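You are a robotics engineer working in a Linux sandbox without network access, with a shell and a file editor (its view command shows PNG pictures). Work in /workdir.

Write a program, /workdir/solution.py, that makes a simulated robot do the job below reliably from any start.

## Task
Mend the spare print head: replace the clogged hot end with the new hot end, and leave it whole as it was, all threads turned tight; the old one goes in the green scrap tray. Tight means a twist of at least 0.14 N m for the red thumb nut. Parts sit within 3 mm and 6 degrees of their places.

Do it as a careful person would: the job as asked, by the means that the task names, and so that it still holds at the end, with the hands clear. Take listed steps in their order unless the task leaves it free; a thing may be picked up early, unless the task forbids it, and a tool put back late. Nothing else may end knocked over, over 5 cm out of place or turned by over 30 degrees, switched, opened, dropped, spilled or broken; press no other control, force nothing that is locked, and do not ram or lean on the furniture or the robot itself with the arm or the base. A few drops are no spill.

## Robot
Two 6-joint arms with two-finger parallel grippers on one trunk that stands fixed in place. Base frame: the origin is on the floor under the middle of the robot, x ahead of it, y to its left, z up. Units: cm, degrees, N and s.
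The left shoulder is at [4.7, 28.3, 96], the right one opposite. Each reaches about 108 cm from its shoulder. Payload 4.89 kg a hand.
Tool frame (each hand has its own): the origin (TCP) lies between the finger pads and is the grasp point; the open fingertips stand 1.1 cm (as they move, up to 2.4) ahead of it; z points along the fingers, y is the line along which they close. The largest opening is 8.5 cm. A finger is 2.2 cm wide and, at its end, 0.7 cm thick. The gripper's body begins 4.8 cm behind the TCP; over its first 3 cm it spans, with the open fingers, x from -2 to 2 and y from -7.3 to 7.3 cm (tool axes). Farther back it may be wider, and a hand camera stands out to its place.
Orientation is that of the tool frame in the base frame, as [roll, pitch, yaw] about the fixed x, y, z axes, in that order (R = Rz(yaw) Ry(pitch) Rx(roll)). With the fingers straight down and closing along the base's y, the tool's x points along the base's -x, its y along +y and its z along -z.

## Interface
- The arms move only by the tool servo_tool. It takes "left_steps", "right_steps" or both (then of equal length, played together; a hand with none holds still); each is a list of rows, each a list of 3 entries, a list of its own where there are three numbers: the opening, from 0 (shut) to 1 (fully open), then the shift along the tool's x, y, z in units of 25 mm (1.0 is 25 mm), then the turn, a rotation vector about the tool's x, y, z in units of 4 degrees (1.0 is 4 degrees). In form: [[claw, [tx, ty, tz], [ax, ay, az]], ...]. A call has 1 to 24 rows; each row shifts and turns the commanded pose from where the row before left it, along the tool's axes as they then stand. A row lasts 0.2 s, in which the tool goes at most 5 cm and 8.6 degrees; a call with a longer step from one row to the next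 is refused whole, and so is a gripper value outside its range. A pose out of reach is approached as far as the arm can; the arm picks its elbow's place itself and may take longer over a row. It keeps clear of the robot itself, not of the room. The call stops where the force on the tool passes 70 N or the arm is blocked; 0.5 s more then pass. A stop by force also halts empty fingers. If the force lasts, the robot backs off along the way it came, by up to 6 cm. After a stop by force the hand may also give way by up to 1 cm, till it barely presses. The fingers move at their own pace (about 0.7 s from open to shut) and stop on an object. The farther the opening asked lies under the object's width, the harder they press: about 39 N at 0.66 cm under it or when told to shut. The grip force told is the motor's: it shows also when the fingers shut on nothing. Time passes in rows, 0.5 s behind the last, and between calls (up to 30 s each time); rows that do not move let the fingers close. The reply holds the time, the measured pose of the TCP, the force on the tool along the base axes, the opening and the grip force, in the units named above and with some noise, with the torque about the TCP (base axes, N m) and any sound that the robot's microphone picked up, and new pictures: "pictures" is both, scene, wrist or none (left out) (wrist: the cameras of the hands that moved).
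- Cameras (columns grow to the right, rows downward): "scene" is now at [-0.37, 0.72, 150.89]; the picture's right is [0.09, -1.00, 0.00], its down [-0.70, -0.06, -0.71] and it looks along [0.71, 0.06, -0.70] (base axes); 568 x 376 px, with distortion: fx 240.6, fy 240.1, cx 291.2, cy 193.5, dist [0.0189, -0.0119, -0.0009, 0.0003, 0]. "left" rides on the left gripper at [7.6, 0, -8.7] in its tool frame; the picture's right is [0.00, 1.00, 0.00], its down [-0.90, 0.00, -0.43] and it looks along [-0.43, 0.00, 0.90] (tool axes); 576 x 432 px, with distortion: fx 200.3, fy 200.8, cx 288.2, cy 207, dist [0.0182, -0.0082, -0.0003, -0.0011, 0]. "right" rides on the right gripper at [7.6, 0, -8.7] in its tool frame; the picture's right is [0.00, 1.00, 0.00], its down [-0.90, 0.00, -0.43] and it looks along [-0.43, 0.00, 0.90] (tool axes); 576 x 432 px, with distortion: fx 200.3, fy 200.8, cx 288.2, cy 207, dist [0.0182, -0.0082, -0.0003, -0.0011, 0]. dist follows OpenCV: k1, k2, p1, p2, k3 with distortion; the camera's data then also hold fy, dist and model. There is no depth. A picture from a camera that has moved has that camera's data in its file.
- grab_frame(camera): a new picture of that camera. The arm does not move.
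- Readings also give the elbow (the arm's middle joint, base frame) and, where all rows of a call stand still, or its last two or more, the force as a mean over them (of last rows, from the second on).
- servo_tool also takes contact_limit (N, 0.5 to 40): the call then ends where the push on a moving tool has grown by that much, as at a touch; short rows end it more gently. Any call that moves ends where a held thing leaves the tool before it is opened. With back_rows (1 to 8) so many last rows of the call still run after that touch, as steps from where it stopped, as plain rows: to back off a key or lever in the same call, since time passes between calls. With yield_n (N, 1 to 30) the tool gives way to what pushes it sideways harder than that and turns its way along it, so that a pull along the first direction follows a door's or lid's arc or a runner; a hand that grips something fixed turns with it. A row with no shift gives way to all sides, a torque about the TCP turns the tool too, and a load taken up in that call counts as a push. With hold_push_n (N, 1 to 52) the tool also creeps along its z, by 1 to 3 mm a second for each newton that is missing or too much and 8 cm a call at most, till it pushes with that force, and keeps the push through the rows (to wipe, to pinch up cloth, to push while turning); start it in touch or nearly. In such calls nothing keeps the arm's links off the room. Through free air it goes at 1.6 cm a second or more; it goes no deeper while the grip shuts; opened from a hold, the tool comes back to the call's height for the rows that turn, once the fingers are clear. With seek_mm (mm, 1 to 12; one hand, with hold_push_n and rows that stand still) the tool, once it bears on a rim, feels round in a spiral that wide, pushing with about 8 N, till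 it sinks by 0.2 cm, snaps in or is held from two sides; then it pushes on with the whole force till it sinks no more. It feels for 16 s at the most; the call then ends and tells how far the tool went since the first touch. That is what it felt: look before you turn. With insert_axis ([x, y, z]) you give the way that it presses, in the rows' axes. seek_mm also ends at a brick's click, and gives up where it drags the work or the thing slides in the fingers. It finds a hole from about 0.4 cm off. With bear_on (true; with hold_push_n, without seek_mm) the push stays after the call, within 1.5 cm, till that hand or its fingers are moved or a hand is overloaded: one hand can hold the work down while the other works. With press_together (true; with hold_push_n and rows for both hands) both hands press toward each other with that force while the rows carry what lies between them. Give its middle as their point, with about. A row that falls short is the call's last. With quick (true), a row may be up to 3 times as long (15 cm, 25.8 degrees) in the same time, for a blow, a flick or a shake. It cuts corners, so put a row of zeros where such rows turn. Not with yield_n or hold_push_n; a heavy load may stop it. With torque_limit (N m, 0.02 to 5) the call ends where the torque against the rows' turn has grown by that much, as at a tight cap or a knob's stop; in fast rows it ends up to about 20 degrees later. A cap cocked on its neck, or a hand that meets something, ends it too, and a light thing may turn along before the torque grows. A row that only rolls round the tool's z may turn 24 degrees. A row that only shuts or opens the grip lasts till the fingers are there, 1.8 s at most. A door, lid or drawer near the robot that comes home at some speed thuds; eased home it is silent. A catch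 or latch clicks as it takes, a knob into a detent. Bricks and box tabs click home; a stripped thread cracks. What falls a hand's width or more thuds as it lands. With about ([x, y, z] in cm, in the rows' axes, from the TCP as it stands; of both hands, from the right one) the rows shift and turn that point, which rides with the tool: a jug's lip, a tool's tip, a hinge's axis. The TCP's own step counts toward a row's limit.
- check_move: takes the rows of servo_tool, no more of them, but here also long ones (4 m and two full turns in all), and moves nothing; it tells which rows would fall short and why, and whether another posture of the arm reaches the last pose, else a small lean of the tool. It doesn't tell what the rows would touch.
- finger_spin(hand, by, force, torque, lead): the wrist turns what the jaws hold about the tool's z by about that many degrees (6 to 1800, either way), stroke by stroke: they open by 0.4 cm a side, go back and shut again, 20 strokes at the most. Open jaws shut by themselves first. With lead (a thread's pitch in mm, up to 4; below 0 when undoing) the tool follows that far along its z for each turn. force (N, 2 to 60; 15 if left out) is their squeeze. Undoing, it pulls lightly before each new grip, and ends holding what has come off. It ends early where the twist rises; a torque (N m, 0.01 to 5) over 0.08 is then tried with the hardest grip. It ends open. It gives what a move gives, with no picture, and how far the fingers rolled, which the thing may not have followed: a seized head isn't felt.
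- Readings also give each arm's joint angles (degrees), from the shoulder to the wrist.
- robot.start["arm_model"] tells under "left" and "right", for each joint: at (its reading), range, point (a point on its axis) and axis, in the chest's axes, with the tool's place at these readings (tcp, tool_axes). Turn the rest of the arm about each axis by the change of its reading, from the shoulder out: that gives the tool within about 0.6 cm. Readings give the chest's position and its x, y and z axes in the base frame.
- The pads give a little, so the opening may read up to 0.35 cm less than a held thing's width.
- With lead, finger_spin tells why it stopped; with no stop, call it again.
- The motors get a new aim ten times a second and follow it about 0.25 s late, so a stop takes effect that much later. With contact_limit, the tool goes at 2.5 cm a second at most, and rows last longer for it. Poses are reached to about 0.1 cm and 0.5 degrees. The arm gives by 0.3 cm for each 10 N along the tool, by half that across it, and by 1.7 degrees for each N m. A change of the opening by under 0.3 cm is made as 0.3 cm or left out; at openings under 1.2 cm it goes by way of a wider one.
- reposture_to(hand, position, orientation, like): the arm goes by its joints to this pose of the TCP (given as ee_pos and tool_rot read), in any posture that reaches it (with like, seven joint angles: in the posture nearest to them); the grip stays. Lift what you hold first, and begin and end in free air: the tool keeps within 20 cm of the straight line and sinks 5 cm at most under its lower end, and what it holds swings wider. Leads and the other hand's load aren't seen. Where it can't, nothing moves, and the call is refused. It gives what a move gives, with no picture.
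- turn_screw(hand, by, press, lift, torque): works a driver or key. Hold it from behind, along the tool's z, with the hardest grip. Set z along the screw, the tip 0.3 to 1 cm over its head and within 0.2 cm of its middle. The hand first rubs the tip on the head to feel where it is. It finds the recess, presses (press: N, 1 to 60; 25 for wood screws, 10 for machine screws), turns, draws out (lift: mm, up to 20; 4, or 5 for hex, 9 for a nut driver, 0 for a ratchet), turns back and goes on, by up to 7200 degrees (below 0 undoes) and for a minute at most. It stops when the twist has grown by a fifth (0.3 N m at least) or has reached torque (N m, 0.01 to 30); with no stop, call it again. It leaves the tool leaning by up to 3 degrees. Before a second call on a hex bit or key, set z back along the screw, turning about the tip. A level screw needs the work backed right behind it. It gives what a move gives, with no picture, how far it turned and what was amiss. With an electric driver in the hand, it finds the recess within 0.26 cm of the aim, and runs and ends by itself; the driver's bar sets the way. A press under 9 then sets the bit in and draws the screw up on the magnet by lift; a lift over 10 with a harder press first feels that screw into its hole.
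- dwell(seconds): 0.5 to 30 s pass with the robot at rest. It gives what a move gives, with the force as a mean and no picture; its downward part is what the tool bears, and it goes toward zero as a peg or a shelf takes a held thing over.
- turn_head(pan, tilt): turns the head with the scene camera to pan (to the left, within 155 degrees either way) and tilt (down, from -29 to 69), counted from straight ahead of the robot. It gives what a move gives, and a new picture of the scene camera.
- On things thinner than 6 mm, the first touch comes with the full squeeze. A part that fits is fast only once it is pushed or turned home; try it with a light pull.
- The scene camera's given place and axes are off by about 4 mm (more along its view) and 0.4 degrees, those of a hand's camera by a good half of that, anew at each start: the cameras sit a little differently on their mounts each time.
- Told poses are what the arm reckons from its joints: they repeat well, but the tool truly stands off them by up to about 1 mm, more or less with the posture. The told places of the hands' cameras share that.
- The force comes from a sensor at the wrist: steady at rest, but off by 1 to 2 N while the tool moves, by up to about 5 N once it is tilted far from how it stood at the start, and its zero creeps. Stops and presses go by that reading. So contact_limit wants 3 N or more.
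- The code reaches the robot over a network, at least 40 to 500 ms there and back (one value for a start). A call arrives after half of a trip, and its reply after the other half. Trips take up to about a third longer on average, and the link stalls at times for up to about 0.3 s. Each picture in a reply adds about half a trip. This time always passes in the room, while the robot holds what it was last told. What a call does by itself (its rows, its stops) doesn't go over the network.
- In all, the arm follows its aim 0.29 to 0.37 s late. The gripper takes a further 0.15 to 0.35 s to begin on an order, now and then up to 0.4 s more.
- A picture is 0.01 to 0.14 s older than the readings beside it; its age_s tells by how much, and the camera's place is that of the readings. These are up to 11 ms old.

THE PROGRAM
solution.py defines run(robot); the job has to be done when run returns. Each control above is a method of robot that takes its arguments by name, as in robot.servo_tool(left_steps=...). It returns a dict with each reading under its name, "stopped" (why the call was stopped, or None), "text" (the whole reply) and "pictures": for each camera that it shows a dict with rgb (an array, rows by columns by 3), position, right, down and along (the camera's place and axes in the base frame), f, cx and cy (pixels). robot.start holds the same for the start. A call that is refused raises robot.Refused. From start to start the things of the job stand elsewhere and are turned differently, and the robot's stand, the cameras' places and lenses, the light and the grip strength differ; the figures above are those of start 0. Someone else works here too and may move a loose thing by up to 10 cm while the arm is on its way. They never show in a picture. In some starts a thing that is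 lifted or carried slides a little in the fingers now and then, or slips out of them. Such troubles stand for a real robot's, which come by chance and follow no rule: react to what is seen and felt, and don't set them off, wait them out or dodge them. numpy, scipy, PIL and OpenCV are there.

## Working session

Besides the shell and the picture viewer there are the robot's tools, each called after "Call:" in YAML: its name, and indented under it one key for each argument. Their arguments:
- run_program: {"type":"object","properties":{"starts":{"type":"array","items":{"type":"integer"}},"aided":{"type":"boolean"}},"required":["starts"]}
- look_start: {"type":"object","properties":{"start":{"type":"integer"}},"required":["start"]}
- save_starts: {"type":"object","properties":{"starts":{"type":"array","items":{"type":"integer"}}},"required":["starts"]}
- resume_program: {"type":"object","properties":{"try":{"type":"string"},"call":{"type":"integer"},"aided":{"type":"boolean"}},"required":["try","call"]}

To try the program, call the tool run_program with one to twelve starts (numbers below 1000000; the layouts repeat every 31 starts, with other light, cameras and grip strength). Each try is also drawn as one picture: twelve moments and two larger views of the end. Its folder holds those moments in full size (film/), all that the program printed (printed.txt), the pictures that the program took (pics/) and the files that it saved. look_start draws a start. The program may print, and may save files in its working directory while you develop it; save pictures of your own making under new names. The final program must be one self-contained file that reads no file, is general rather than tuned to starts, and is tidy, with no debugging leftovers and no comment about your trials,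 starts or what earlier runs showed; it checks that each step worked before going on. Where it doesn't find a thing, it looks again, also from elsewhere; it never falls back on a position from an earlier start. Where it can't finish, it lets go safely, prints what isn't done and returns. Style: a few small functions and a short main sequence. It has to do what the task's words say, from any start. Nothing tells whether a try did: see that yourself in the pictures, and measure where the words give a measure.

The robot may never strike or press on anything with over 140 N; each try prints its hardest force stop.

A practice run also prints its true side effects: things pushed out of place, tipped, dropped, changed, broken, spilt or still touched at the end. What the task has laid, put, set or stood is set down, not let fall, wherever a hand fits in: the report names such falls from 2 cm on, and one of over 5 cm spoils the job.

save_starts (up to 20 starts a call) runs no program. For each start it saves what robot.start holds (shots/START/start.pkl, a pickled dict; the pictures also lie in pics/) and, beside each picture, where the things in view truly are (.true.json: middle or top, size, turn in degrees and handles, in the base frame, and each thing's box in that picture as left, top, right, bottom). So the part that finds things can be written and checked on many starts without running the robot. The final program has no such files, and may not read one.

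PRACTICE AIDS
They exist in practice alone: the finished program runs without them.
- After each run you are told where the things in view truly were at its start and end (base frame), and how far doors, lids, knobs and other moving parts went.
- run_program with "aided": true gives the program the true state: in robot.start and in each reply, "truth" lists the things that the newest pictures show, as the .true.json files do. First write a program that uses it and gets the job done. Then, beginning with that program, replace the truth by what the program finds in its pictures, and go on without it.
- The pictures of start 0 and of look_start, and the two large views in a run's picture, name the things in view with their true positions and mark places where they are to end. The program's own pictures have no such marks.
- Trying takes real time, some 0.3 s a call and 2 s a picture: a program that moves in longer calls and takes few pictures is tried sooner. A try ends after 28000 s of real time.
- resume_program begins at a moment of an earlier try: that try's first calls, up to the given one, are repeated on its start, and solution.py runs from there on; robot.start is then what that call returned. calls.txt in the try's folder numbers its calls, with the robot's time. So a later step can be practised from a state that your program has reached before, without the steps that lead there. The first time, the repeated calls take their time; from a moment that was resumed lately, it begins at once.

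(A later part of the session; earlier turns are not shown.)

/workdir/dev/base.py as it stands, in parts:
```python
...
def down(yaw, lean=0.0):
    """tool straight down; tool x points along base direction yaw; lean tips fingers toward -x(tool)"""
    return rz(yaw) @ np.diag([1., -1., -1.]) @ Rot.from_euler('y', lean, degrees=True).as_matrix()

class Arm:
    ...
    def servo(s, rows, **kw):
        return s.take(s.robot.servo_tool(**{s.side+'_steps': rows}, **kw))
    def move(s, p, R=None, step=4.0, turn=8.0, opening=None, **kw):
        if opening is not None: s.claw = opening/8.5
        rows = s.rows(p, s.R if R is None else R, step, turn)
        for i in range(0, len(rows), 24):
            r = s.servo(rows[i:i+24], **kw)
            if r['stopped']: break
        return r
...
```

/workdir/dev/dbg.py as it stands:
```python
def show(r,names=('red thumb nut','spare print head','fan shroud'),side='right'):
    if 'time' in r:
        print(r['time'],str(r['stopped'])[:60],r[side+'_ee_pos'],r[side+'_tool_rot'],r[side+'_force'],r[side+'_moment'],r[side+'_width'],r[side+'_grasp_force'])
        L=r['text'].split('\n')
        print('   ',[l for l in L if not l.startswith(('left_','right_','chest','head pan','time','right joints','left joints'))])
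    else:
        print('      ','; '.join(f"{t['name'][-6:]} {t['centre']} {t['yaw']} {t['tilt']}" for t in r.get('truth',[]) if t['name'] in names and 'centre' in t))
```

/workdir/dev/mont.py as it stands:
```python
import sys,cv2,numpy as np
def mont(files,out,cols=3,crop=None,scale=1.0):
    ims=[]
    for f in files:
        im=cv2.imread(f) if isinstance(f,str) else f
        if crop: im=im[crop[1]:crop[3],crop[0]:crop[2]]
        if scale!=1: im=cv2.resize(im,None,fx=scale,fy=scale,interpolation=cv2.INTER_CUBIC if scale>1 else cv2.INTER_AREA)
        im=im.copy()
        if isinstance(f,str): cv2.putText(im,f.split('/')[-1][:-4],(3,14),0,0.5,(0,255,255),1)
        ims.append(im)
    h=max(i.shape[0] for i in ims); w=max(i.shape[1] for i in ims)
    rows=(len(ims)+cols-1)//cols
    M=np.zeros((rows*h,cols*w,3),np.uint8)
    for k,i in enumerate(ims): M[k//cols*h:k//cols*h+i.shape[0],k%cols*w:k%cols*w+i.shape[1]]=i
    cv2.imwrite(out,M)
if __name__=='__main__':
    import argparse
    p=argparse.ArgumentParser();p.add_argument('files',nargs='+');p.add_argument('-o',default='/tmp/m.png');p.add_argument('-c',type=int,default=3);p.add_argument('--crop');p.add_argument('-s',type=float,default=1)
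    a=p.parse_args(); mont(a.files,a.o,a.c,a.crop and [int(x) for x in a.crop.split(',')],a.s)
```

```bash
cd /workdir; cat runs/006_start0/calls.txt | tail -4
cat > dev/explore3.py <<'E'
def still(a,n=3,opening=None,**kw):
    if opening is not None: a.claw=opening/8.5
    return a.servo([[a.claw,[0,0,0],[0,0,0]]]*n,**kw)
def run(robot):
    a = Arm(robot,'right'); a.claw=0
    show(a.move(a.p+[0,0,2],step=0.5))
    show(robot.grab_frame(camera='right'))
    R=down(-62+180+90)
    show(a.move([76,-14,91.3],R))
    show(a.move([76,-14,84.2],R))
    show(a.move([76,-14,83.0],R,step=0.15,contact_limit=3))
    show(still(a,2,3.4))
    show(a.move([76,-14,92],R))
    show(robot.grab_frame(camera='right'))
    n=np.array([78.6,-3.8,0])
    a.move(n+[0,0,92],R)
    show(robot.grab_frame(camera='right'))
    y0=-152-150
    show(a.move(n+[0,0,92],down(y0)))
    z=88.15
    show(a.move(n+[0,0,z],down(y0),step=1))
    for k in range(9):
        show(still(a,1,1.8))
        show(a.servo([[a.claw,[0,0,-0.1*20/360/2.5],[0,0,-5]]]*15))
        show(robot.grab_frame(camera='right'))
        z+=0.1*300/360
        p0=a.p.copy()
        r=a.move(a.p+[0,0,0.3],step=0.1); show(r)
        if a.force[2]>-3:
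            print('free');break
        a.move(p0)
        show(still(a,1,3.0))
        a.servo([[a.claw,[0,0,0],[0,0,5]]]*15)
        show(a.move(n+[0,0,z],down(y0)))
    show(a.move(a.p+[0,0,2],step=0.5))
    show(robot.grab_frame(camera='right'))
E
cat dev/base.py dev/dbg.py dev/explore3.py > solution.py
```

```text
31 244.5 s finger_spin
32 244.7 s grab_frame
33 279.5 s finger_spin
34 279.6 s grab_frame
```

Call:
resume_program:
  try: "runs/006_start0"
  call: 33
  aided: true

```text
start 0: the program ran to its end; ended at 405 s after 74 calls; force stops 0; side effects: ph nut1 is still touched; picture: runs/007_start0/film.png
truly, at the start (base frame, cm): spare print head middle [74.9, -3.9, 83.0], turned -62.0 degrees; new hot end middle [87.7, -9.8, 81.1], turned 175.0 degrees; fan shroud middle [75.7, -5.4, 83.6], turned -62.0 degrees; red thumb nut middle [72.5, -7.1, 85.7], turned -62.0 degrees; red thumb nut middle [78.8, -3.7, 85.7], turned -62.0 degrees; clogged hot end middle [75.9, -5.9, 83.0], turned -62.0 degrees; green scrap tray top [61.5, 11.3, 80.4], turned -45.0 degrees; cross screwdriver middle [62.9, 46.0, 92.5], turned 39.0 degrees; green scrap tray middle [61.5, 11.3, 81.1], turned -45.0 degrees; red spare gear middle [70.7, 26.2, 80.7], turned -5.0 degrees; blue spare gear middle [77.1, 24.7, 80.7], turned -25.0 degrees; yellow spare gear middle [77.8, 18.4, 80.7], turned -45.0 degrees; yellow filament offcut middle [77.9, 29.9, 80.1], turned -37.0 degrees; dryer heat dial middle [88.8, 21.7, 84.2], turned to 0.0 degrees (shut 0.0, open 240.0); wiping cloth middle [45.5, 62.2, 91.3], its own corners [[28.5, 62.5, 91.3], [44.6, 45.6, 91.4], [61.7, 61.8, 91.3], [45.6, 78.6, 91.3]], 100% lying open; printed case lid middle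 [85.9, 12.4, 80.8], turned -41.0 degrees
truly, at the end (base frame, cm): spare print head middle [74.7, -4.1, 83.0], turned -61.0 degrees; new hot end middle [87.7, -9.8, 81.1], turned 175.0 degrees; fan shroud middle [75.5, -5.5, 83.6], turned -61.0 degrees; red thumb nut middle [76.0, -14.0, 81.1], turned -44.0 degrees; red thumb nut middle [78.6, -3.8, 88.6], turned 177.0 degrees; clogged hot end middle [75.8, -6.0, 83.0], turned -61.0 degrees; green scrap tray top [61.5, 11.3, 80.4], turned -45.0 degrees; printed case lid middle [85.9, 12.4, 80.8], turned -41.0 degrees; yellow spare gear middle [77.8, 18.4, 80.7], turned -45.0 degrees; half printed block middle [96.5, 9.5, 80.6], turned -17.0 degrees; green scrap tray middle [61.5, 11.3, 81.1], turned -45.0 degrees; pliers middle [103.9, 0.4, 80.8], turned -37.0 degrees; dryer start button middle [93.9, 17.6, 84.5], slid to -0.0 (shut 0.0, open 0.2); dryer heat dial middle [88.8, 21.7, 84.2], turned to 0.0 degrees (shut 0.0, open 240.0); white calibration cube middle [101.1, 10.6, 81.0], turned -37.0 degrees; cross screwdriver middle [62.9, 46.0, 92.5], turned 39.0 degrees
truly, parts that move: dryer heat dial turns from 0 (shut) to 240 (open) degrees: 0 at the start, 0 to 0 on the way, 0 at the end; dryer start button slides from 0 (shut) to 2 (open) mm: -0 at the start, -0 to -0 on the way, -0 at the end
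 -62.0 0; shroud [75.5, -5.6, 83.6] -62.0 0; mb nut [76.0, -14.0, 81.1] -44.0 0; mb nut [78.7, -3.9, 86.0] -2.0 0
361.1 None [78.63, -3.84, 88.75] [-180.0, 0.0, -1.8] [-0.5, -0.2, -4.9] [0.03, 0.01, 0.01] 2.13 18.6
    []
363.5 None [78.65, -3.83, 88.84] [180.0, 0.1, -1.4] [0.5, -0.4, -0.4] [0.05, 0.07, 0.01] 3.08 0.1
    []
368.2 None [78.62, -3.84, 88.59] [179.8, 0.3, 58.3] [0.5, -0.1, 0.3] [0.02, 0.09, 0.01] 3.08 0.0
    []
369.6 None [78.65, -3.83, 88.61] [179.7, 0.3, 58.2] [4.5, -1.4, 0.2] [0.0, 0.13, 0.02] 2.2 18.9
    []
373.4 None [78.63, -3.78, 88.67] [179.8, 0.0, -1.7] [0.7, -0.2, -2.9] [0.09, 0.05, -0.01] 2.2 17.7
    []
       t head [74.8, -4.1, 83.0] -61.0 0; shroud [75.5, -5.5, 83.6] -61.0 0; mb nut [76.0, -14.0, 81.1] -44.0 0; mb nut [78.7, -3.8, 86.1] -64.0 0
375.0 None [78.57, -3.77, 88.87] [179.8, 0.0, -1.6] [-0.5, -0.4, -3.9] [0.05, 0.04, 0.03] 2.2 18.3
    []
377.4 None [78.7, -3.78, 88.9] [179.8, 0.1, -1.6] [0.3, -0.2, -0.1] [0.02, 0.05, 0.0] 3.01 0.0
    []
382.1 None [78.67, -3.77, 88.71] [-180.0, 0.0, 57.9] [0.4, -0.4, 0.0] [0.06, 0.05, 0.0] 3.01 0.0
    []
383.5 None [78.72, -3.8, 88.74] [179.8, -0.1, 57.8] [3.5, -0.3, 1.7] [0.05, -0.02, 0.0] 2.2 18.3
    []
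387.2 None [78.58, -3.87, 88.82] [-180.0, 0.0, -2.0] [0.0, -1.3, 0.7] [0.04, 0.07, -0.03] 2.2 18.3
    []
       t head [74.7, -4.2, 83.0] -61.0 0; shroud [75.5, -5.6, 83.6] -61.0 0; mb nut [76.0, -14.0, 81.1] -44.0 0; mb nut [78.7, -3.9, 86.2] -124.0 0
388.8 None [78.6, -3.84, 88.98] [-180.0, 0.0, -2.0] [-0.6, -0.3, -4.0] [0.05, 0.08, 0.02] 2.2 18.7
    []
391.1 None [78.61, -3.87, 88.98] [179.7, -0.1, -2.1] [0.2, 0.0, 0.2] [-0.01, 0.03, 0.0] 3.04 0.1
    []
395.8 None [78.61, -3.78, 88.69] [179.9, -0.4, 57.9] [0.1, -0.6, 0.5] [0.09, 0.01, 0.0] 3.04 0.0
    []
397.4 None [78.67, -3.83, 88.72] [179.7, -0.4, 57.9] [4.0, -1.1, 0.0] [0.03, 0.05, 0.02] 2.13 18.0
    []
401.1 None [78.6, -3.76, 88.83] [-180.0, -0.3, -1.6] [0.6, -0.6, 0.0] [0.08, 0.08, -0.01] 2.13 18.2
    []
       t head [74.7, -4.1, 83.0] -61.0 0; shroud [75.5, -5.5, 83.6] -61.0 0; mb nut [76.0, -14.0, 81.1] -44.0 0; mb nut [78.6, -3.8, 86.3] 177.0 1
402.7 None [78.6, -3.78, 89.14] [-180.0, -0.2, -1.7] [0.5, -0.5, -0.2] [0.08, 0.06, -0.01] 2.13 18.3
    []
free
404.2 None [78.61, -3.78, 91.18] [-180.0, -0.2, -1.7] [0.6, -0.3, -0.5] [0.05, 0.07, -0.01] 2.13 17.9
    []
       t head [74.7, -4.1, 83.0] -61.0 0; shroud [75.5, -5.5, 83.6] -61.0 0; mb nut [76.0, -14.0, 81.1] -44.0 0; mb nut [78.6, -3.8, 88.6] 177.0 1
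```

```bash
cd /workdir; grep -v "^    \[\]" runs/007_start0/printed.txt | head -36;  tail -2 runs/007_start0/calls.txt
cat > dev/explore4.py <<'E'
def still(a,n=3,opening=None,**kw):
    if opening is not None: a.claw=opening/8.5
    return a.servo([[a.claw,[0,0,0],[0,0,0]]]*n,**kw)
def run(robot):
    N=('red thumb nut','spare print head','fan shroud','clogged hot end')
    shots=[]
    def snap():
        r=robot.grab_frame(camera='right'); show(r,N); shots.append((r['pictures']['right'],r['truth'],a.p.copy(),a.R.copy(),a.width))
    a = Arm(robot,'right'); a.claw=0
    snap()
    R=down(-62+180+90)
    show(a.move([78.6,-3.8,91.3],R))
    show(a.move([80,-17,91.3],R))
    show(a.move([80,-17,84.2],R))
    show(a.move([80,-17,83.0],R,step=0.15,contact_limit=3))
    show(still(a,2,3.4))
    show(a.move([80,-17,92],R))
    c=np.array([75.5,-5.5,0]); yaw=-61
    R=down(yaw+270)
    a.move(c+[0,0,92],R,opening=8.5)
    snap()
    R=down(yaw+180)
    a.move(c+[0,0,92],R,opening=5.2)
    snap()
    show(a.move(c+[0,0,87.0],R,step=0.3,contact_limit=4))
    show(still(a,1,0))
    snap()
    show(a.move(a.p+[0,0,5],R,step=0.25))
    snap()
    show(a.move([84,-24,92],R))
    show(a.move([84,-24,86.2],R))
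    snap()
    show(a.move([84,-24,84.5],R,step=0.15,contact_limit=3))
    show(still(a,2,5.4))
    show(a.move([84,-24,92],R,opening=8.5))
    snap()
    c=np.array([75.5,-5.5,82.5])
    def view(cam_dir_yaw, lean, dist, c=c):
        R = down(cam_dir_yaw, lean)
        ax = R @ np.array([-0.43,0,0.903])
        cam = c - ax*dist
        p = cam - R@np.array([7.6,0,-8.7])
        a.move([a.p[0],a.p[1],max(a.p[2],93)])
        a.move([p[0],p[1],max(p[2],93)],R)
        r=a.move(p,R)
        snap()
    view(yaw+180,0,15.5)
    view(yaw+270,0,15.5)
    view(yaw+270,-25,17)
    view(yaw+360,0,15.5)
    view(yaw+360,-25,17)
    view(yaw+360,20,15)
    pickle.dump(shots,open('shots.pkl','wb'))
E
cat dev/base.py dev/dbg.py dev/explore4.py > solution.py
```

```text
281.1 None [72.3, -7.23, 91.22] [177.8, 0.2, -153.3] [0.6, -0.4, 0.0] [0.07, 0.09, 0.0] 2.13 38.8
       t head [74.7, -4.0, 83.0] -62.0 0; shroud [75.5, -5.5, 83.6] -62.0 0; mb nut [72.3, -7.2, 88.7] -46.0 1; mb nut [78.6, -3.8, 85.7] -62.0 0
282.5 None [76.08, -13.98, 91.33] [-180.0, 0.1, -151.8] [0.3, 0.2, 0.4] [-0.03, 0.04, 0.0] 2.13 39.2
283.6 None [75.96, -14.0, 84.21] [-180.0, 0.2, -151.8] [-0.3, 0.8, 0.2] [-0.1, -0.04, 0.01] 2.13 38.6
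285.6 stopped in row 7 (right hand): the force on the tool changed [75.94, -14.0, 83.7] [-180.0, 0.1, -151.9] [0.0, 0.2, 0.7] [-0.01, 0.0, 0.01] 2.13 38.9
    ["stopped in row 7 (right hand): the force on the tool changed by as much as was asked; the commanded pose now lies on the row's line, as far along as the tool got"]
287.2 None [75.94, -14.0, 83.7] [-180.0, 0.1, -151.9] [0.3, 0.2, 0.2] [-0.03, 0.04, 0.01] 3.43 0.0
288.6 None [76.01, -13.97, 92.04] [179.8, -0.4, -152.4] [0.4, 0.5, 0.0] [-0.08, 0.06, -0.01] 3.43 0.1
       t head [74.7, -4.0, 83.0] -62.0 0; shroud [75.5, -5.5, 83.6] -62.0 0; mb nut [76.0, -14.0, 81.1] -44.0 0; mb nut [78.6, -3.8, 85.7] -62.0 0
       t head [74.7, -4.0, 83.0] -62.0 0; shroud [75.5, -5.5, 83.6] -62.0 0; mb nut [76.0, -14.0, 81.1] -44.0 0; mb nut [78.6, -3.8, 85.7] -62.0 0
296.6 None [78.58, -3.71, 91.98] [-179.9, 0.1, 58.5] [0.2, -0.1, -0.2] [0.01, 0.03, 0.01] 3.43 0.3
298.2 None [78.59, -3.78, 88.13] [179.7, -0.1, 58.0] [-0.2, -0.3, 0.1] [0.04, -0.03, 0.02] 3.43 0.1
299.6 None [78.62, -3.79, 88.14] [179.7, -0.2, 57.5] [-0.4, -0.5, 0.9] [0.0, 0.05, 0.01] 2.2 18.4
303.3 None [78.64, -3.78, 88.19] [180.0, -0.1, -2.4] [0.4, -0.1, -2.3] [0.01, 0.06, -0.02] 2.2 18.2
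       t head [74.7, -4.0, 83.0] -62.0 0; shroud [75.5, -5.5, 83.6] -62.0 0; mb nut [76.0, -14.0, 81.1] -44.0 0; mb nut [78.6, -3.8, 85.8] -122.0 0
304.9 None [78.59, -3.78, 88.4] [180.0, -0.1, -2.5] [-0.7, 0.0, -4.4] [0.06, 0.05, 0.0] 2.2 17.8
307.4 None [78.68, -3.77, 88.37] [179.8, -0.1, -2.2] [0.0, -0.3, -0.2] [0.04, 0.01, 0.0] 3.04 0.2
312.1 None [78.56, -3.74, 88.24] [179.8, -0.1, 57.9] [0.5, -0.4, 0.5] [0.07, 0.07, 0.01] 3.04 0.0
313.7 None [78.59, -3.78, 88.26] [179.7, -0.2, 57.9] [3.7, -0.3, 0.2] [0.08, 0.0, -0.01] 2.13 18.8
317.5 None [78.54, -3.75, 88.32] [180.0, 0.2, -2.0] [-0.1, -0.5, -2.6] [0.03, 0.01, -0.03] 2.13 18.7
       t head [74.6, -4.0, 83.0] -62.0 0; shroud [75.4, -5.5, 83.6] -62.0 0; mb nut [76.0, -14.0, 81.1] -44.0 0; mb nut [78.6, -3.8, 85.8] 178.0 0
319.1 None [78.52, -3.73, 88.56] [180.0, 0.1, -2.0] [-0.4, -0.1, -4.6] [0.01, 0.0, 0.02] 2.13 18.4
321.4 None [78.56, -3.76, 88.47] [-179.9, -0.2, -2.0] [0.6, -0.1, 0.2] [0.02, 0.07, -0.01] 3.08 0.0
326.3 None [78.57, -3.78, 88.3] [-180.0, 0.1, 58.1] [0.4, 0.0, 0.5] [0.0, 0.06, 0.0] 3.08 0.1
327.9 None [78.59, -3.8, 88.32] [179.9, 0.0, 58.1] [3.8, -0.4, 0.2] [0.07, 0.09, -0.01] 2.2 18.8
331.6 None [78.56, -3.8, 88.36] [-180.0, -0.1, -1.7] [-0.1, -0.3, -3.3] [0.1, 0.03, -0.02] 2.2 18.4
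       t head [74.7, -4.0, 83.0] -62.0 0; shroud [75.5, -5.5, 83.6] -62.0 0; mb nut [76.0, -14.0, 81.1] -44.0 0; mb nut [78.6, -3.8, 85.9] 117.0 0
333.2 None [78.52, -3.77, 88.55] [-179.9, -0.1, -1.7] [-0.7, -0.3, -5.0] [0.05, 0.01, 0.02] 2.2 18.7
335.5 None [78.62, -3.84, 88.56] [-179.9, 0.0, -1.8] [0.2, -0.4, -0.2] [0.05, 0.03, 0.01] 3.04 0.1
340.3 None [78.57, -3.82, 88.36] [-179.9, 0.2, 58.3] [0.2, 0.0, -0.4] [0.0, 0.02, 0.01] 3.04 0.0
341.6 None [78.64, -3.87, 88.37] [-179.9, -0.2, 58.3] [0.0, -1.3, -0.4] [0.0, -0.1, -0.02] 2.2 18.3
345.4 None [78.58, -3.82, 88.45] [180.0, 0.4, -2.0] [-0.3, -0.2, -2.8] [-0.11, -0.04, -0.02] 2.2 19.2
       t head [74.7, -4.1, 83.0] -62.0 0; shroud [75.5, -5.5, 83.6] -62.0 0; mb nut [76.0, -14.0, 81.1] -44.0 0; mb nut [78.6, -3.8, 86.0] 57.0 0
347.0 None [78.54, -3.83, 88.62] [-179.7, 0.4, -2.1] [-1.0, 0.4, -4.4] [0.0, -0.01, -0.01] 2.2 18.7
349.4 None [78.61, -3.82, 88.66] [179.9, 0.1, -1.8] [0.4, -0.2, -0.3] [0.02, 0.07, 0.01] 3.04 0.2
354.2 None [78.59, -3.79, 88.52] [180.0, 0.3, 58.3] [-0.3, -0.1, 0.0] [0.04, -0.03, 0.0] 3.04 0.1
106 404.2 s servo_tool
107 404.4 s grab_frame
```

Call:
resume_program:
  try: "runs/007_start0"
  call: 106
  aided: true

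```text
start 0: the program ran to its end; ended at 473 s after 47 calls; force stops 0; side effects: none; picture: runs/008_start0/film.png
truly, at the start (base frame, cm): spare print head middle [74.9, -3.9, 83.0], turned -62.0 degrees; new hot end middle [87.7, -9.8, 81.1], turned 175.0 degrees; fan shroud middle [75.7, -5.4, 83.6], turned -62.0 degrees; red thumb nut middle [72.5, -7.1, 85.7], turned -62.0 degrees; red thumb nut middle [78.8, -3.7, 85.7], turned -62.0 degrees; clogged hot end middle [75.9, -5.9, 83.0], turned -62.0 degrees; green scrap tray top [61.5, 11.3, 80.4], turned -45.0 degrees; cross screwdriver middle [62.9, 46.0, 92.5], turned 39.0 degrees; green scrap tray middle [61.5, 11.3, 81.1], turned -45.0 degrees; red spare gear middle [70.7, 26.2, 80.7], turned -5.0 degrees; blue spare gear middle [77.1, 24.7, 80.7], turned -25.0 degrees; yellow spare gear middle [77.8, 18.4, 80.7], turned -45.0 degrees; yellow filament offcut middle [77.9, 29.9, 80.1], turned -37.0 degrees; dryer heat dial middle [88.8, 21.7, 84.2], turned to 0.0 degrees (shut 0.0, open 240.0); wiping cloth middle [45.5, 62.2, 91.3], its own corners [[28.5, 62.5, 91.3], [44.6, 45.6, 91.4], [61.7, 61.8, 91.3], [45.6, 78.6, 91.3]], 100% lying open; printed case lid middle [85.9, 12.4, 80.8], turned -41.0 degrees
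truly, at the end (base frame, cm): spare print head middle [75.2, -3.9, 83.0], turned -59.0 degrees; new hot end middle [87.7, -9.8, 81.1], turned 175.0 degrees; fan shroud middle [76.0, -5.2, 83.6], turned -60.0 degrees; red thumb nut middle [76.0, -14.0, 81.1], turned -44.0 degrees; red thumb nut middle [80.0, -17.0, 81.1], turned 27.0 degrees; clogged hot end middle [76.3, -5.8, 83.0], turned -60.0 degrees; green scrap tray top [61.5, 11.3, 80.4], turned -45.0 degrees; printed case lid middle [85.9, 12.4, 80.8], turned -41.0 degrees; green scrap tray middle [61.5, 11.3, 81.1], turned -45.0 degrees; yellow spare gear middle [77.8, 18.4, 80.7], turned -45.0 degrees; half printed block middle [96.5, 9.5, 80.6], turned -17.0 degrees; blue spare gear middle [77.1, 24.7, 80.7], turned -25.0 degrees; dryer start button middle [93.9, 17.6, 84.5], slid to -0.0 (shut 0.0, open 0.2); dryer heat dial middle [88.8, 21.7, 84.2], turned to 0.0 degrees (shut 0.0, open 240.0); cross screwdriver middle [62.9, 46.0, 92.5], turned 39.0 degrees; pliers middle [103.9, 0.4, 80.8], turned -37.0 degrees
truly, parts that move: dryer heat dial turns from 0 (shut) to 240 (open) degrees: 0 at the start, 0 to 0 on the way, 0 at the end; dryer start button slides from 0 (shut) to 2 (open) mm: -0 at the start, -0 to -0 on the way, -0 at the end
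[80.0, -17.0, 81.1] 27.0 0; ot end [76.3, -5.8, 83.0] -60.0 0
429.8 stopped in row 5 (right hand): the held thing left the tool; [75.48, -5.42, 88.52] [-179.8, 0.2, 118.8] [0.6, 0.0, -0.3] [0.0, 0.09, -0.01] 0.0 31.4
    ['stopped in row 5 (right hand): the held thing left the tool; the commanded pose is now the measured one']
       t head [75.2, -3.9, 83.0] -59.0 0; shroud [76.0, -5.2, 83.6] -60.0 0; mb nut [76.0, -14.0, 81.1] -44.0 0; mb nut [80.0, -17.0, 81.1] 27.0 0; ot end [76.3, -5.8, 83.0] -60.0 0
432.2 None [84.02, -24.07, 91.97] [-179.7, 0.1, 118.8] [0.1, -0.3, 0.1] [0.03, 0.03, 0.0] 0.0 31.3
    []
433.4 None [83.99, -23.93, 86.29] [179.7, -0.1, 119.3] [0.9, -0.5, 0.0] [0.09, 0.11, 0.0] 0.0 31.5
    []
       t head [75.2, -3.9, 83.0] -59.0 0; shroud [76.0, -5.2, 83.6] -60.0 0; mb nut [76.0, -14.0, 81.1] -44.0 0; mb nut [80.0, -17.0, 81.1] 27.0 0; ot end [76.3, -5.8, 83.0] -60.0 0
436.7 None [84.02, -24.02, 84.45] [179.8, 0.0, 119.2] [0.3, -0.2, 0.2] [0.03, 0.04, 0.01] 0.0 31.6
    []
438.5 None [84.02, -24.02, 84.46] [179.7, 0.0, 119.0] [0.6, -0.4, 0.3] [0.07, 0.08, 0.01] 5.39 0.0
    []
440.3 None [84.08, -24.04, 91.95] [-179.7, -0.3, 119.0] [0.2, -0.6, -0.5] [0.1, 0.02, -0.01] 8.47 0.0
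    []
       t head [75.2, -3.9, 83.0] -59.0 0; shroud [76.0, -5.2, 83.6] -60.0 0; mb nut [76.0, -14.0, 81.1] -44.0 0; mb nut [80.0, -17.0, 81.1] 27.0 0; ot end [76.3, -5.8, 83.0] -60.0 0
       t head [75.2, -3.9, 83.0] -59.0 0; shroud [76.0, -5.2, 83.6] -60.0 0; mb nut [76.0, -14.0, 81.1] -44.0 0; mb nut [80.0, -17.0, 81.1] 27.0 0; ot end [76.3, -5.8, 83.0] -60.0 0
       t head [75.2, -3.9, 83.0] -59.0 0; shroud [76.0, -5.2, 83.6] -60.0 0; mb nut [76.0, -14.0, 81.1] -44.0 0; mb nut [80.0, -17.0, 81.1] 27.0 0; ot end [76.3, -5.8, 83.0] -60.0 0
       t head [75.2, -3.9, 83.0] -59.0 0; shroud [76.0, -5.2, 83.6] -60.0 0; mb nut [76.0, -14.0, 81.1] -44.0 0; mb nut [80.0, -17.0, 81.1] 27.0 0; ot end [76.3, -5.8, 83.0] -60.0 0
       t head [75.2, -3.9, 83.0] -59.0 0; shroud [76.0, -5.2, 83.6] -60.0 0; mb nut [76.0, -14.0, 81.1] -44.0 0; mb nut [80.0, -17.0, 81.1] 27.0 0; ot end [76.3, -5.8, 83.0] -60.0 0
       t head [75.2, -3.9, 83.0] -59.0 0; shroud [76.0, -5.2, 83.6] -60.0 0; mb nut [76.0, -14.0, 81.1] -44.0 0; mb nut [80.0, -17.0, 81.1] 27.0 0; ot end [76.3, -5.8, 83.0] -60.0 0
       t head [75.2, -3.9, 83.0] -59.0 0; shroud [76.0, -5.2, 83.6] -60.0 0; mb nut [76.0, -14.0, 81.1] -44.0 0; mb nut [80.0, -17.0, 81.1] 27.0 0; ot end [76.3, -5.8, 83.0] -60.0 0
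```

```bash
cd /workdir; grep -v "^    \[\]" runs/008_start0/printed.txt | head -24; ls runs/008_start0/pics/*.png; cat runs/008_start0/calls.txt | tail -48 | head -20;  python3 dev/mont.py $(ls runs/008_start0/pics/*right.png | tail -13 | head -6) -c 3 --crop 168,110,408,340 -s 2 -o /tmp/m1.png
```

```text
       t head [74.7, -4.1, 83.0] -61.0 0; shroud [75.5, -5.5, 83.6] -61.0 0; mb nut [76.0, -14.0, 81.1] -44.0 0; mb nut [78.6, -3.8, 88.6] 177.0 1; ot end [75.8, -6.0, 83.0] -61.0 0
409.0 None [78.61, -3.81, 91.35] [-179.9, 0.1, -152.1] [0.2, 0.0, 0.1] [0.01, 0.02, 0.01] 2.13 37.3
410.6 None [80.0, -17.02, 91.32] [-179.9, 0.1, -152.0] [-0.1, -0.1, -0.3] [0.0, 0.01, 0.0] 2.13 38.0
411.8 None [79.91, -17.01, 84.17] [179.6, 0.1, -152.0] [0.5, -0.5, 0.1] [0.08, 0.07, 0.01] 2.13 37.9
413.7 stopped in row 6 (right hand): the force on the tool changed [80.04, -16.99, 83.66] [-179.9, -0.1, -152.0] [0.2, -0.2, 0.3] [0.04, 0.0, 0.01] 2.13 37.9
    ["stopped in row 6 (right hand): the force on the tool changed by as much as was asked; the commanded pose now lies on the row's line, as far along as the tool got"]
415.3 None [80.04, -16.99, 83.66] [-179.9, -0.1, -152.0] [0.1, 0.0, 0.2] [0.0, 0.02, 0.01] 3.43 0.0
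416.6 None [79.93, -17.01, 92.0] [-179.9, -0.1, -152.0] [0.2, 0.1, -0.5] [0.0, 0.04, -0.01] 3.43 0.0
       t head [74.7, -4.1, 83.0] -61.0 0; shroud [75.5, -5.5, 83.6] -61.0 0; mb nut [76.0, -14.0, 81.1] -44.0 0; mb nut [80.0, -17.0, 81.1] 27.0 0; ot end [75.8, -6.0, 83.0] -61.0 0
       t head [74.7, -4.1, 83.0] -61.0 0; shroud [75.5, -5.5, 83.6] -61.0 0; mb nut [76.0, -14.0, 81.1] -44.0 0; mb nut [80.0, -17.0, 81.1] 27.0 0; ot end [75.8, -6.0, 83.0] -61.0 0
426.1 stopped in row 17 (right hand): the force on the tool change [75.5, -5.48, 87.5] [-179.8, -0.2, 118.8] [-0.3, -0.5, 0.4] [0.08, -0.04, 0.01] 5.25 0.1
    ["stopped in row 17 (right hand): the force on the tool changed by as much as was asked; the commanded pose now lies on the row's line, as far along as the tool got"]
428.2 None [75.46, -5.45, 88.0] [-179.9, 0.1, 118.9] [-1.4, -1.1, 9.4] [0.07, 0.11, 0.02] 0.0 28.9
       t head [75.2, -3.9, 83.0] -59.0 0; shroud [76.0, -5.2, 83.6] -60.0 0; mb nut [76.0, -14.0, 81.1] -44.0 0; mb nut [80.0, -17.0, 81.1] 27.0 0; ot end [76.3, -5.8, 83.0] -60.0 0
429.8 stopped in row 5 (right hand): the held thing left the tool; [75.48, -5.42, 88.52] [-179.8, 0.2, 118.8] [0.6, 0.0, -0.3] [0.0, 0.09, -0.01] 0.0 31.4
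    ['stopped in row 5 (right hand): the held thing left the tool; the commanded pose is now the measured one']
       t head [75.2, -3.9, 83.0] -59.0 0; shroud [76.0, -5.2, 83.6] -60.0 0; mb nut [76.0, -14.0, 81.1] -44.0 0; mb nut [80.0, -17.0, 81.1] 27.0 0; ot end [76.3, -5.8, 83.0] -60.0 0
432.2 None [84.02, -24.07, 91.97] [-179.7, 0.1, 118.8] [0.1, -0.3, 0.1] [0.03, 0.03, 0.0] 0.0 31.3
433.4 None [83.99, -23.93, 86.29] [179.7, -0.1, 119.3] [0.9, -0.5, 0.0] [0.09, 0.11, 0.0] 0.0 31.5
       t head [75.2, -3.9, 83.0] -59.0 0; shroud [76.0, -5.2, 83.6] -60.0 0; mb nut [76.0, -14.0, 81.1] -44.0 0; mb nut [80.0, -17.0, 81.1] 27.0 0; ot end [76.3, -5.8, 83.0] -60.0 0
436.7 None [84.02, -24.02, 84.45] [179.8, 0.0, 119.2] [0.3, -0.2, 0.2] [0.03, 0.04, 0.01] 0.0 31.6
438.5 None [84.02, -24.02, 84.46] [179.7, 0.0, 119.0] [0.6, -0.4, 0.3] [0.07, 0.08, 0.01] 5.39 0.0
440.3 None [84.08, -24.04, 91.95] [-179.7, -0.3, 119.0] [0.2, -0.6, -0.5] [0.1, 0.02, -0.01] 8.47 0.0
       t head [75.2, -3.9, 83.0] -59.0 0; shroud [76.0, -5.2, 83.6] -60.0 0; mb nut [76.0, -14.0, 81.1] -44.0 0; mb nut [80.0, -17.0, 81.1] 27.0 0; ot end [76.3, -5.8, 83.0] -60.0 0
runs/008_start0/pics/131_right.png
runs/008_start0/pics/140_right.png
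runs/008_start0/pics/142_right.png
runs/008_start0/pics/145_right.png
runs/008_start0/pics/147_right.png
runs/008_start0/pics/151_right.png
runs/008_start0/pics/155_right.png
runs/008_start0/pics/159_right.png
runs/008_start0/pics/163_right.png
runs/008_start0/pics/168_right.png
runs/008_start0/pics/172_right.png
runs/008_start0/pics/176_right.png
runs/008_start0/pics/180_right.png
106 404.2 s servo_tool
107 404.4 s grab_frame
108 409.0 s servo_tool
109 410.6 s servo_tool
110 411.8 s servo_tool
111 413.7 s servo_tool
112 415.3 s servo_tool
113 416.6 s servo_tool
114 418.2 s servo_tool
115 418.3 s grab_frame
116 421.6 s servo_tool
117 421.7 s grab_frame
118 426.1 s servo_tool
119 428.2 s servo_tool
120 428.4 s grab_frame
121 429.8 s servo_tool
122 430.0 s grab_frame
123 432.2 s servo_tool
124 433.4 s servo_tool
125 433.5 s grab_frame
```

View /tmp/m1.png

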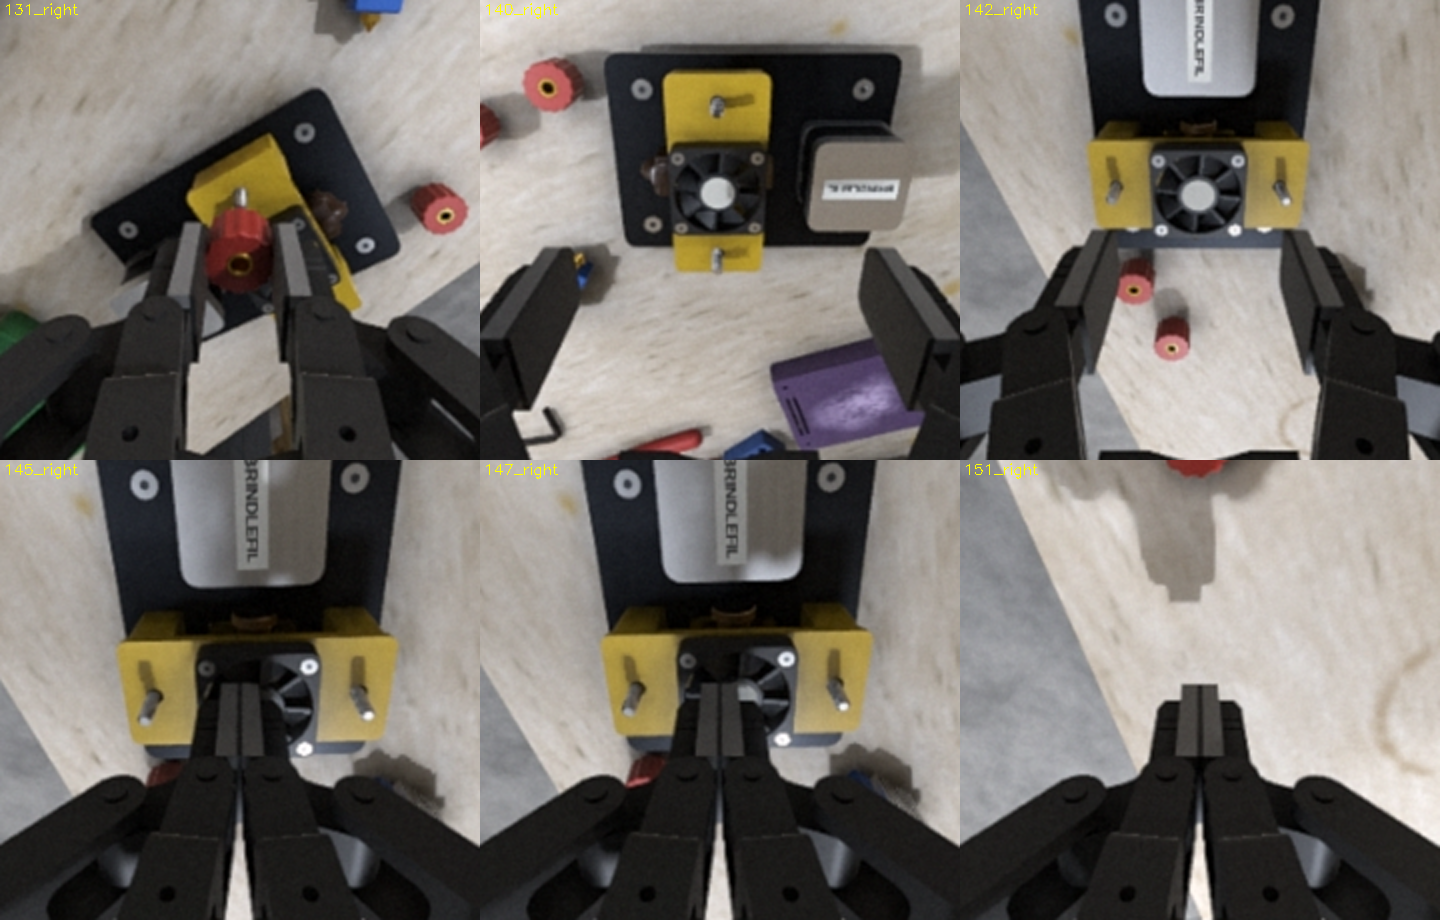

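```bash
cd /workdir; python3 - <<'E'
s=open('dev/explore4.py').read()
i=s.index("    snap()\n    R=down(-62"); j=s.index("    show(a.move(c+[0,0,87.0]")
s=s[:i]+"""    c=np.array([75.5,-5.5,0]); yaw=-61
    R=down(yaw+180)
    a.move(c+[0,0,89],R,opening=4.6)
"""+s[j:]
s=s.replace("[84,-24,","[86,-21,")
open('dev/explore4.py','w').write(s)
E
cat dev/base.py dev/dbg.py dev/explore4.py > solution.py
```

```text
(no output)
```

Call:
resume_program:
  try: "runs/008_start0"
  call: 116
  aided: true

```text
start 0: the program ran to its end; ended at 469 s after 37 calls; force stops 0; side effects: none; picture: runs/009_start0/film.png
truly, at the start (base frame, cm): spare print head middle [74.9, -3.9, 83.0], turned -62.0 degrees; new hot end middle [87.7, -9.8, 81.1], turned 175.0 degrees; fan shroud middle [75.7, -5.4, 83.6], turned -62.0 degrees; red thumb nut middle [72.5, -7.1, 85.7], turned -62.0 degrees; red thumb nut middle [78.8, -3.7, 85.7], turned -62.0 degrees; clogged hot end middle [75.9, -5.9, 83.0], turned -62.0 degrees; green scrap tray top [61.5, 11.3, 80.4], turned -45.0 degrees; cross screwdriver middle [62.9, 46.0, 92.5], turned 39.0 degrees; green scrap tray middle [61.5, 11.3, 81.1], turned -45.0 degrees; red spare gear middle [70.7, 26.2, 80.7], turned -5.0 degrees; blue spare gear middle [77.1, 24.7, 80.7], turned -25.0 degrees; yellow spare gear middle [77.8, 18.4, 80.7], turned -45.0 degrees; yellow filament offcut middle [77.9, 29.9, 80.1], turned -37.0 degrees; dryer heat dial middle [88.8, 21.7, 84.2], turned to 0.0 degrees (shut 0.0, open 240.0); wiping cloth middle [45.5, 62.2, 91.3], its own corners [[28.5, 62.5, 91.3], [44.6, 45.6, 91.4], [61.7, 61.8, 91.3], [45.6, 78.6, 91.3]], 100% lying open; printed case lid middle [85.9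, 12.4, 80.8], turned -41.0 degrees
truly, at the end (base frame, cm): spare print head middle [74.7, -4.1, 83.0], turned -61.0 degrees; new hot end middle [87.7, -9.8, 81.1], turned 175.0 degrees; fan shroud middle [86.0, -21.0, 82.0], turned -61.0 degrees; red thumb nut middle [76.0, -14.0, 81.1], turned -44.0 degrees; red thumb nut middle [80.0, -17.0, 81.1], turned 27.0 degrees; clogged hot end middle [75.8, -6.0, 83.0], turned -61.0 degrees; green scrap tray top [61.5, 11.3, 80.4], turned -45.0 degrees; green scrap tray middle [61.5, 11.3, 81.1], turned -45.0 degrees; printed case lid middle [85.9, 12.4, 80.8], turned -41.0 degrees; yellow spare gear middle [77.8, 18.4, 80.7], turned -45.0 degrees; half printed block middle [96.5, 9.5, 80.6], turned -17.0 degrees; blue spare gear middle [77.1, 24.7, 80.7], turned -25.0 degrees; dryer start button middle [93.9, 17.6, 84.5], slid to -0.0 (shut 0.0, open 0.2); dryer heat dial middle [88.8, 21.7, 84.2], turned to 0.0 degrees (shut 0.0, open 240.0); cross screwdriver middle [62.9, 46.0, 92.5], turned 39.0 degrees; pliers middle [103.9, 0.4, 80.8], turned -37.0 degrees
truly, parts that move: dryer heat dial turns from 0 (shut) to 240 (open) degrees: 0 at the start, 0 to 0 on the way, 0 at the end; dryer start button slides from 0 (shut) to 2 (open) mm: -0 at the start, -0 to -0 on the way, -0 at the end
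 [75.5, -5.48, 92.58] [179.7, 0.0, 118.7] [0.0, -0.3, -0.3] [0.04, 0.0, -0.02] 3.99 38.1
    []
       t head [74.7, -4.1, 83.0] -61.0 0; shroud [75.5, -5.5, 88.6] -61.0 1; mb nut [76.0, -14.0, 81.1] -44.0 0; mb nut [80.0, -17.0, 81.1] 27.0 0; ot end [75.8, -6.0, 83.0] -61.0 0
434.3 None [86.08, -20.97, 92.01] [179.9, 0.0, 119.2] [0.3, -0.4, -0.9] [0.05, 0.05, 0.0] 3.99 38.1
    []
435.4 None [85.88, -21.0, 86.12] [-180.0, 0.1, 119.2] [0.5, -0.1, 0.2] [0.03, 0.06, 0.01] 3.99 38.2
    []
       t head [74.7, -4.1, 83.0] -61.0 0; shroud [85.9, -21.0, 82.1] -61.0 0; mb nut [76.0, -14.0, 81.1] -44.0 0; mb nut [80.0, -17.0, 81.1] 27.0 0; ot end [75.8, -6.0, 83.0] -61.0 0
437.1 stopped in row 4 (right hand): the force on the tool changed [85.97, -21.01, 86.03] [-179.9, 0.1, 119.2] [0.4, -0.1, 0.4] [-0.05, 0.07, 0.03] 3.99 38.6
    ["stopped in row 4 (right hand): the force on the tool changed by as much as was asked; the commanded pose now lies on the row's line, as far along as the tool got"]
438.7 None [85.97, -21.01, 86.04] [-179.9, 0.1, 118.7] [0.6, 0.0, -0.1] [0.02, 0.08, 0.01] 5.39 0.0
    []
440.5 None [85.96, -21.01, 91.98] [179.9, -0.4, 119.2] [0.2, -0.3, -0.2] [0.06, 0.02, -0.01] 8.47 0.0
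    []
       t head [74.7, -4.1, 83.0] -61.0 0; shroud [86.0, -21.0, 82.0] -61.0 0; mb nut [76.0, -14.0, 81.1] -44.0 0; mb nut [80.0, -17.0, 81.1] 27.0 0; ot end [75.8, -6.0, 83.0] -61.0 0
       t head [74.7, -4.1, 83.0] -61.0 0; shroud [86.0, -21.0, 82.0] -61.0 0; mb nut [76.0, -14.0, 81.1] -44.0 0; mb nut [80.0, -17.0, 81.1] 27.0 0; ot end [75.8, -6.0, 83.0] -61.0 0
       t head [74.7, -4.1, 83.0] -61.0 0; shroud [86.0, -21.0, 82.0] -61.0 0; mb nut [76.0, -14.0, 81.1] -44.0 0; mb nut [80.0, -17.0, 81.1] 27.0 0; ot end [75.8, -6.0, 83.0] -61.0 0
       t head [74.7, -4.1, 83.0] -61.0 0; shroud [86.0, -21.0, 82.0] -61.0 0; mb nut [76.0, -14.0, 81.1] -44.0 0; mb nut [80.0, -17.0, 81.1] 27.0 0; ot end [75.8, -6.0, 83.0] -61.0 0
       t head [74.7, -4.1, 83.0] -61.0 0; shroud [86.0, -21.0, 82.0] -61.0 0; mb nut [76.0, -14.0, 81.1] -44.0 0; mb nut [80.0, -17.0, 81.1] 27.0 0; ot end [75.8, -6.0, 83.0] -61.0 0
       t head [74.7, -4.1, 83.0] -61.0 0; shroud [86.0, -21.0, 82.0] -61.0 0; mb nut [76.0, -14.0, 81.1] -44.0 0; mb nut [80.0, -17.0, 81.1] 27.0 0; ot end [75.8, -6.0, 83.0] -61.0 0
       t head [74.7, -4.1, 83.0] -61.0 0; shroud [86.0, -21.0, 82.0] -61.0 0; mb nut [76.0, -14.0, 81.1] -44.0 0; mb nut [80.0, -17.0, 81.1] 27.0 0; ot end [75.8, -6.0, 83.0] -61.0 0
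```

```bash
cd /workdir; grep -v "^    \[\]" runs/009_start0/printed.txt | head -5; python3 dev/mont.py $(ls runs/009_start0/pics/*right.png | tail -6) -c 3 --crop 188,110,388,310 -s 2.6 -o /tmp/m1.png;  python3 dev/mont.py $(ls runs/009_start0/pics/*right.png | head -4) -c 2 --crop 168,110,408,310 -s 2.4 -o /tmp/m2.png
```

```text
425.3 stopped in row 7 (right hand): the force on the tool changed [75.47, -5.52, 87.59] [-179.7, 0.3, 118.7] [0.2, 0.0, 0.8] [0.0, 0.03, -0.01] 4.65 0.0
    ["stopped in row 7 (right hand): the force on the tool changed by as much as was asked; the commanded pose now lies on the row's line, as far along as the tool got"]
427.3 None [75.46, -5.52, 87.61] [-179.6, 0.3, 119.2] [0.1, 0.0, 0.2] [0.01, 0.03, 0.01] 3.99 38.7
       t head [74.7, -4.1, 83.0] -61.0 0; shroud [75.5, -5.5, 83.6] -61.0 0; mb nut [76.0, -14.0, 81.1] -44.0 0; mb nut [80.0, -17.0, 81.1] 27.0 0; ot end [75.8, -6.0, 83.0] -61.0 0
432.3 None [75.5, -5.48, 92.58] [179.7, 0.0, 118.7] [0.0, -0.3, -0.3] [0.04, 0.0, -0.02] 3.99 38.1
```

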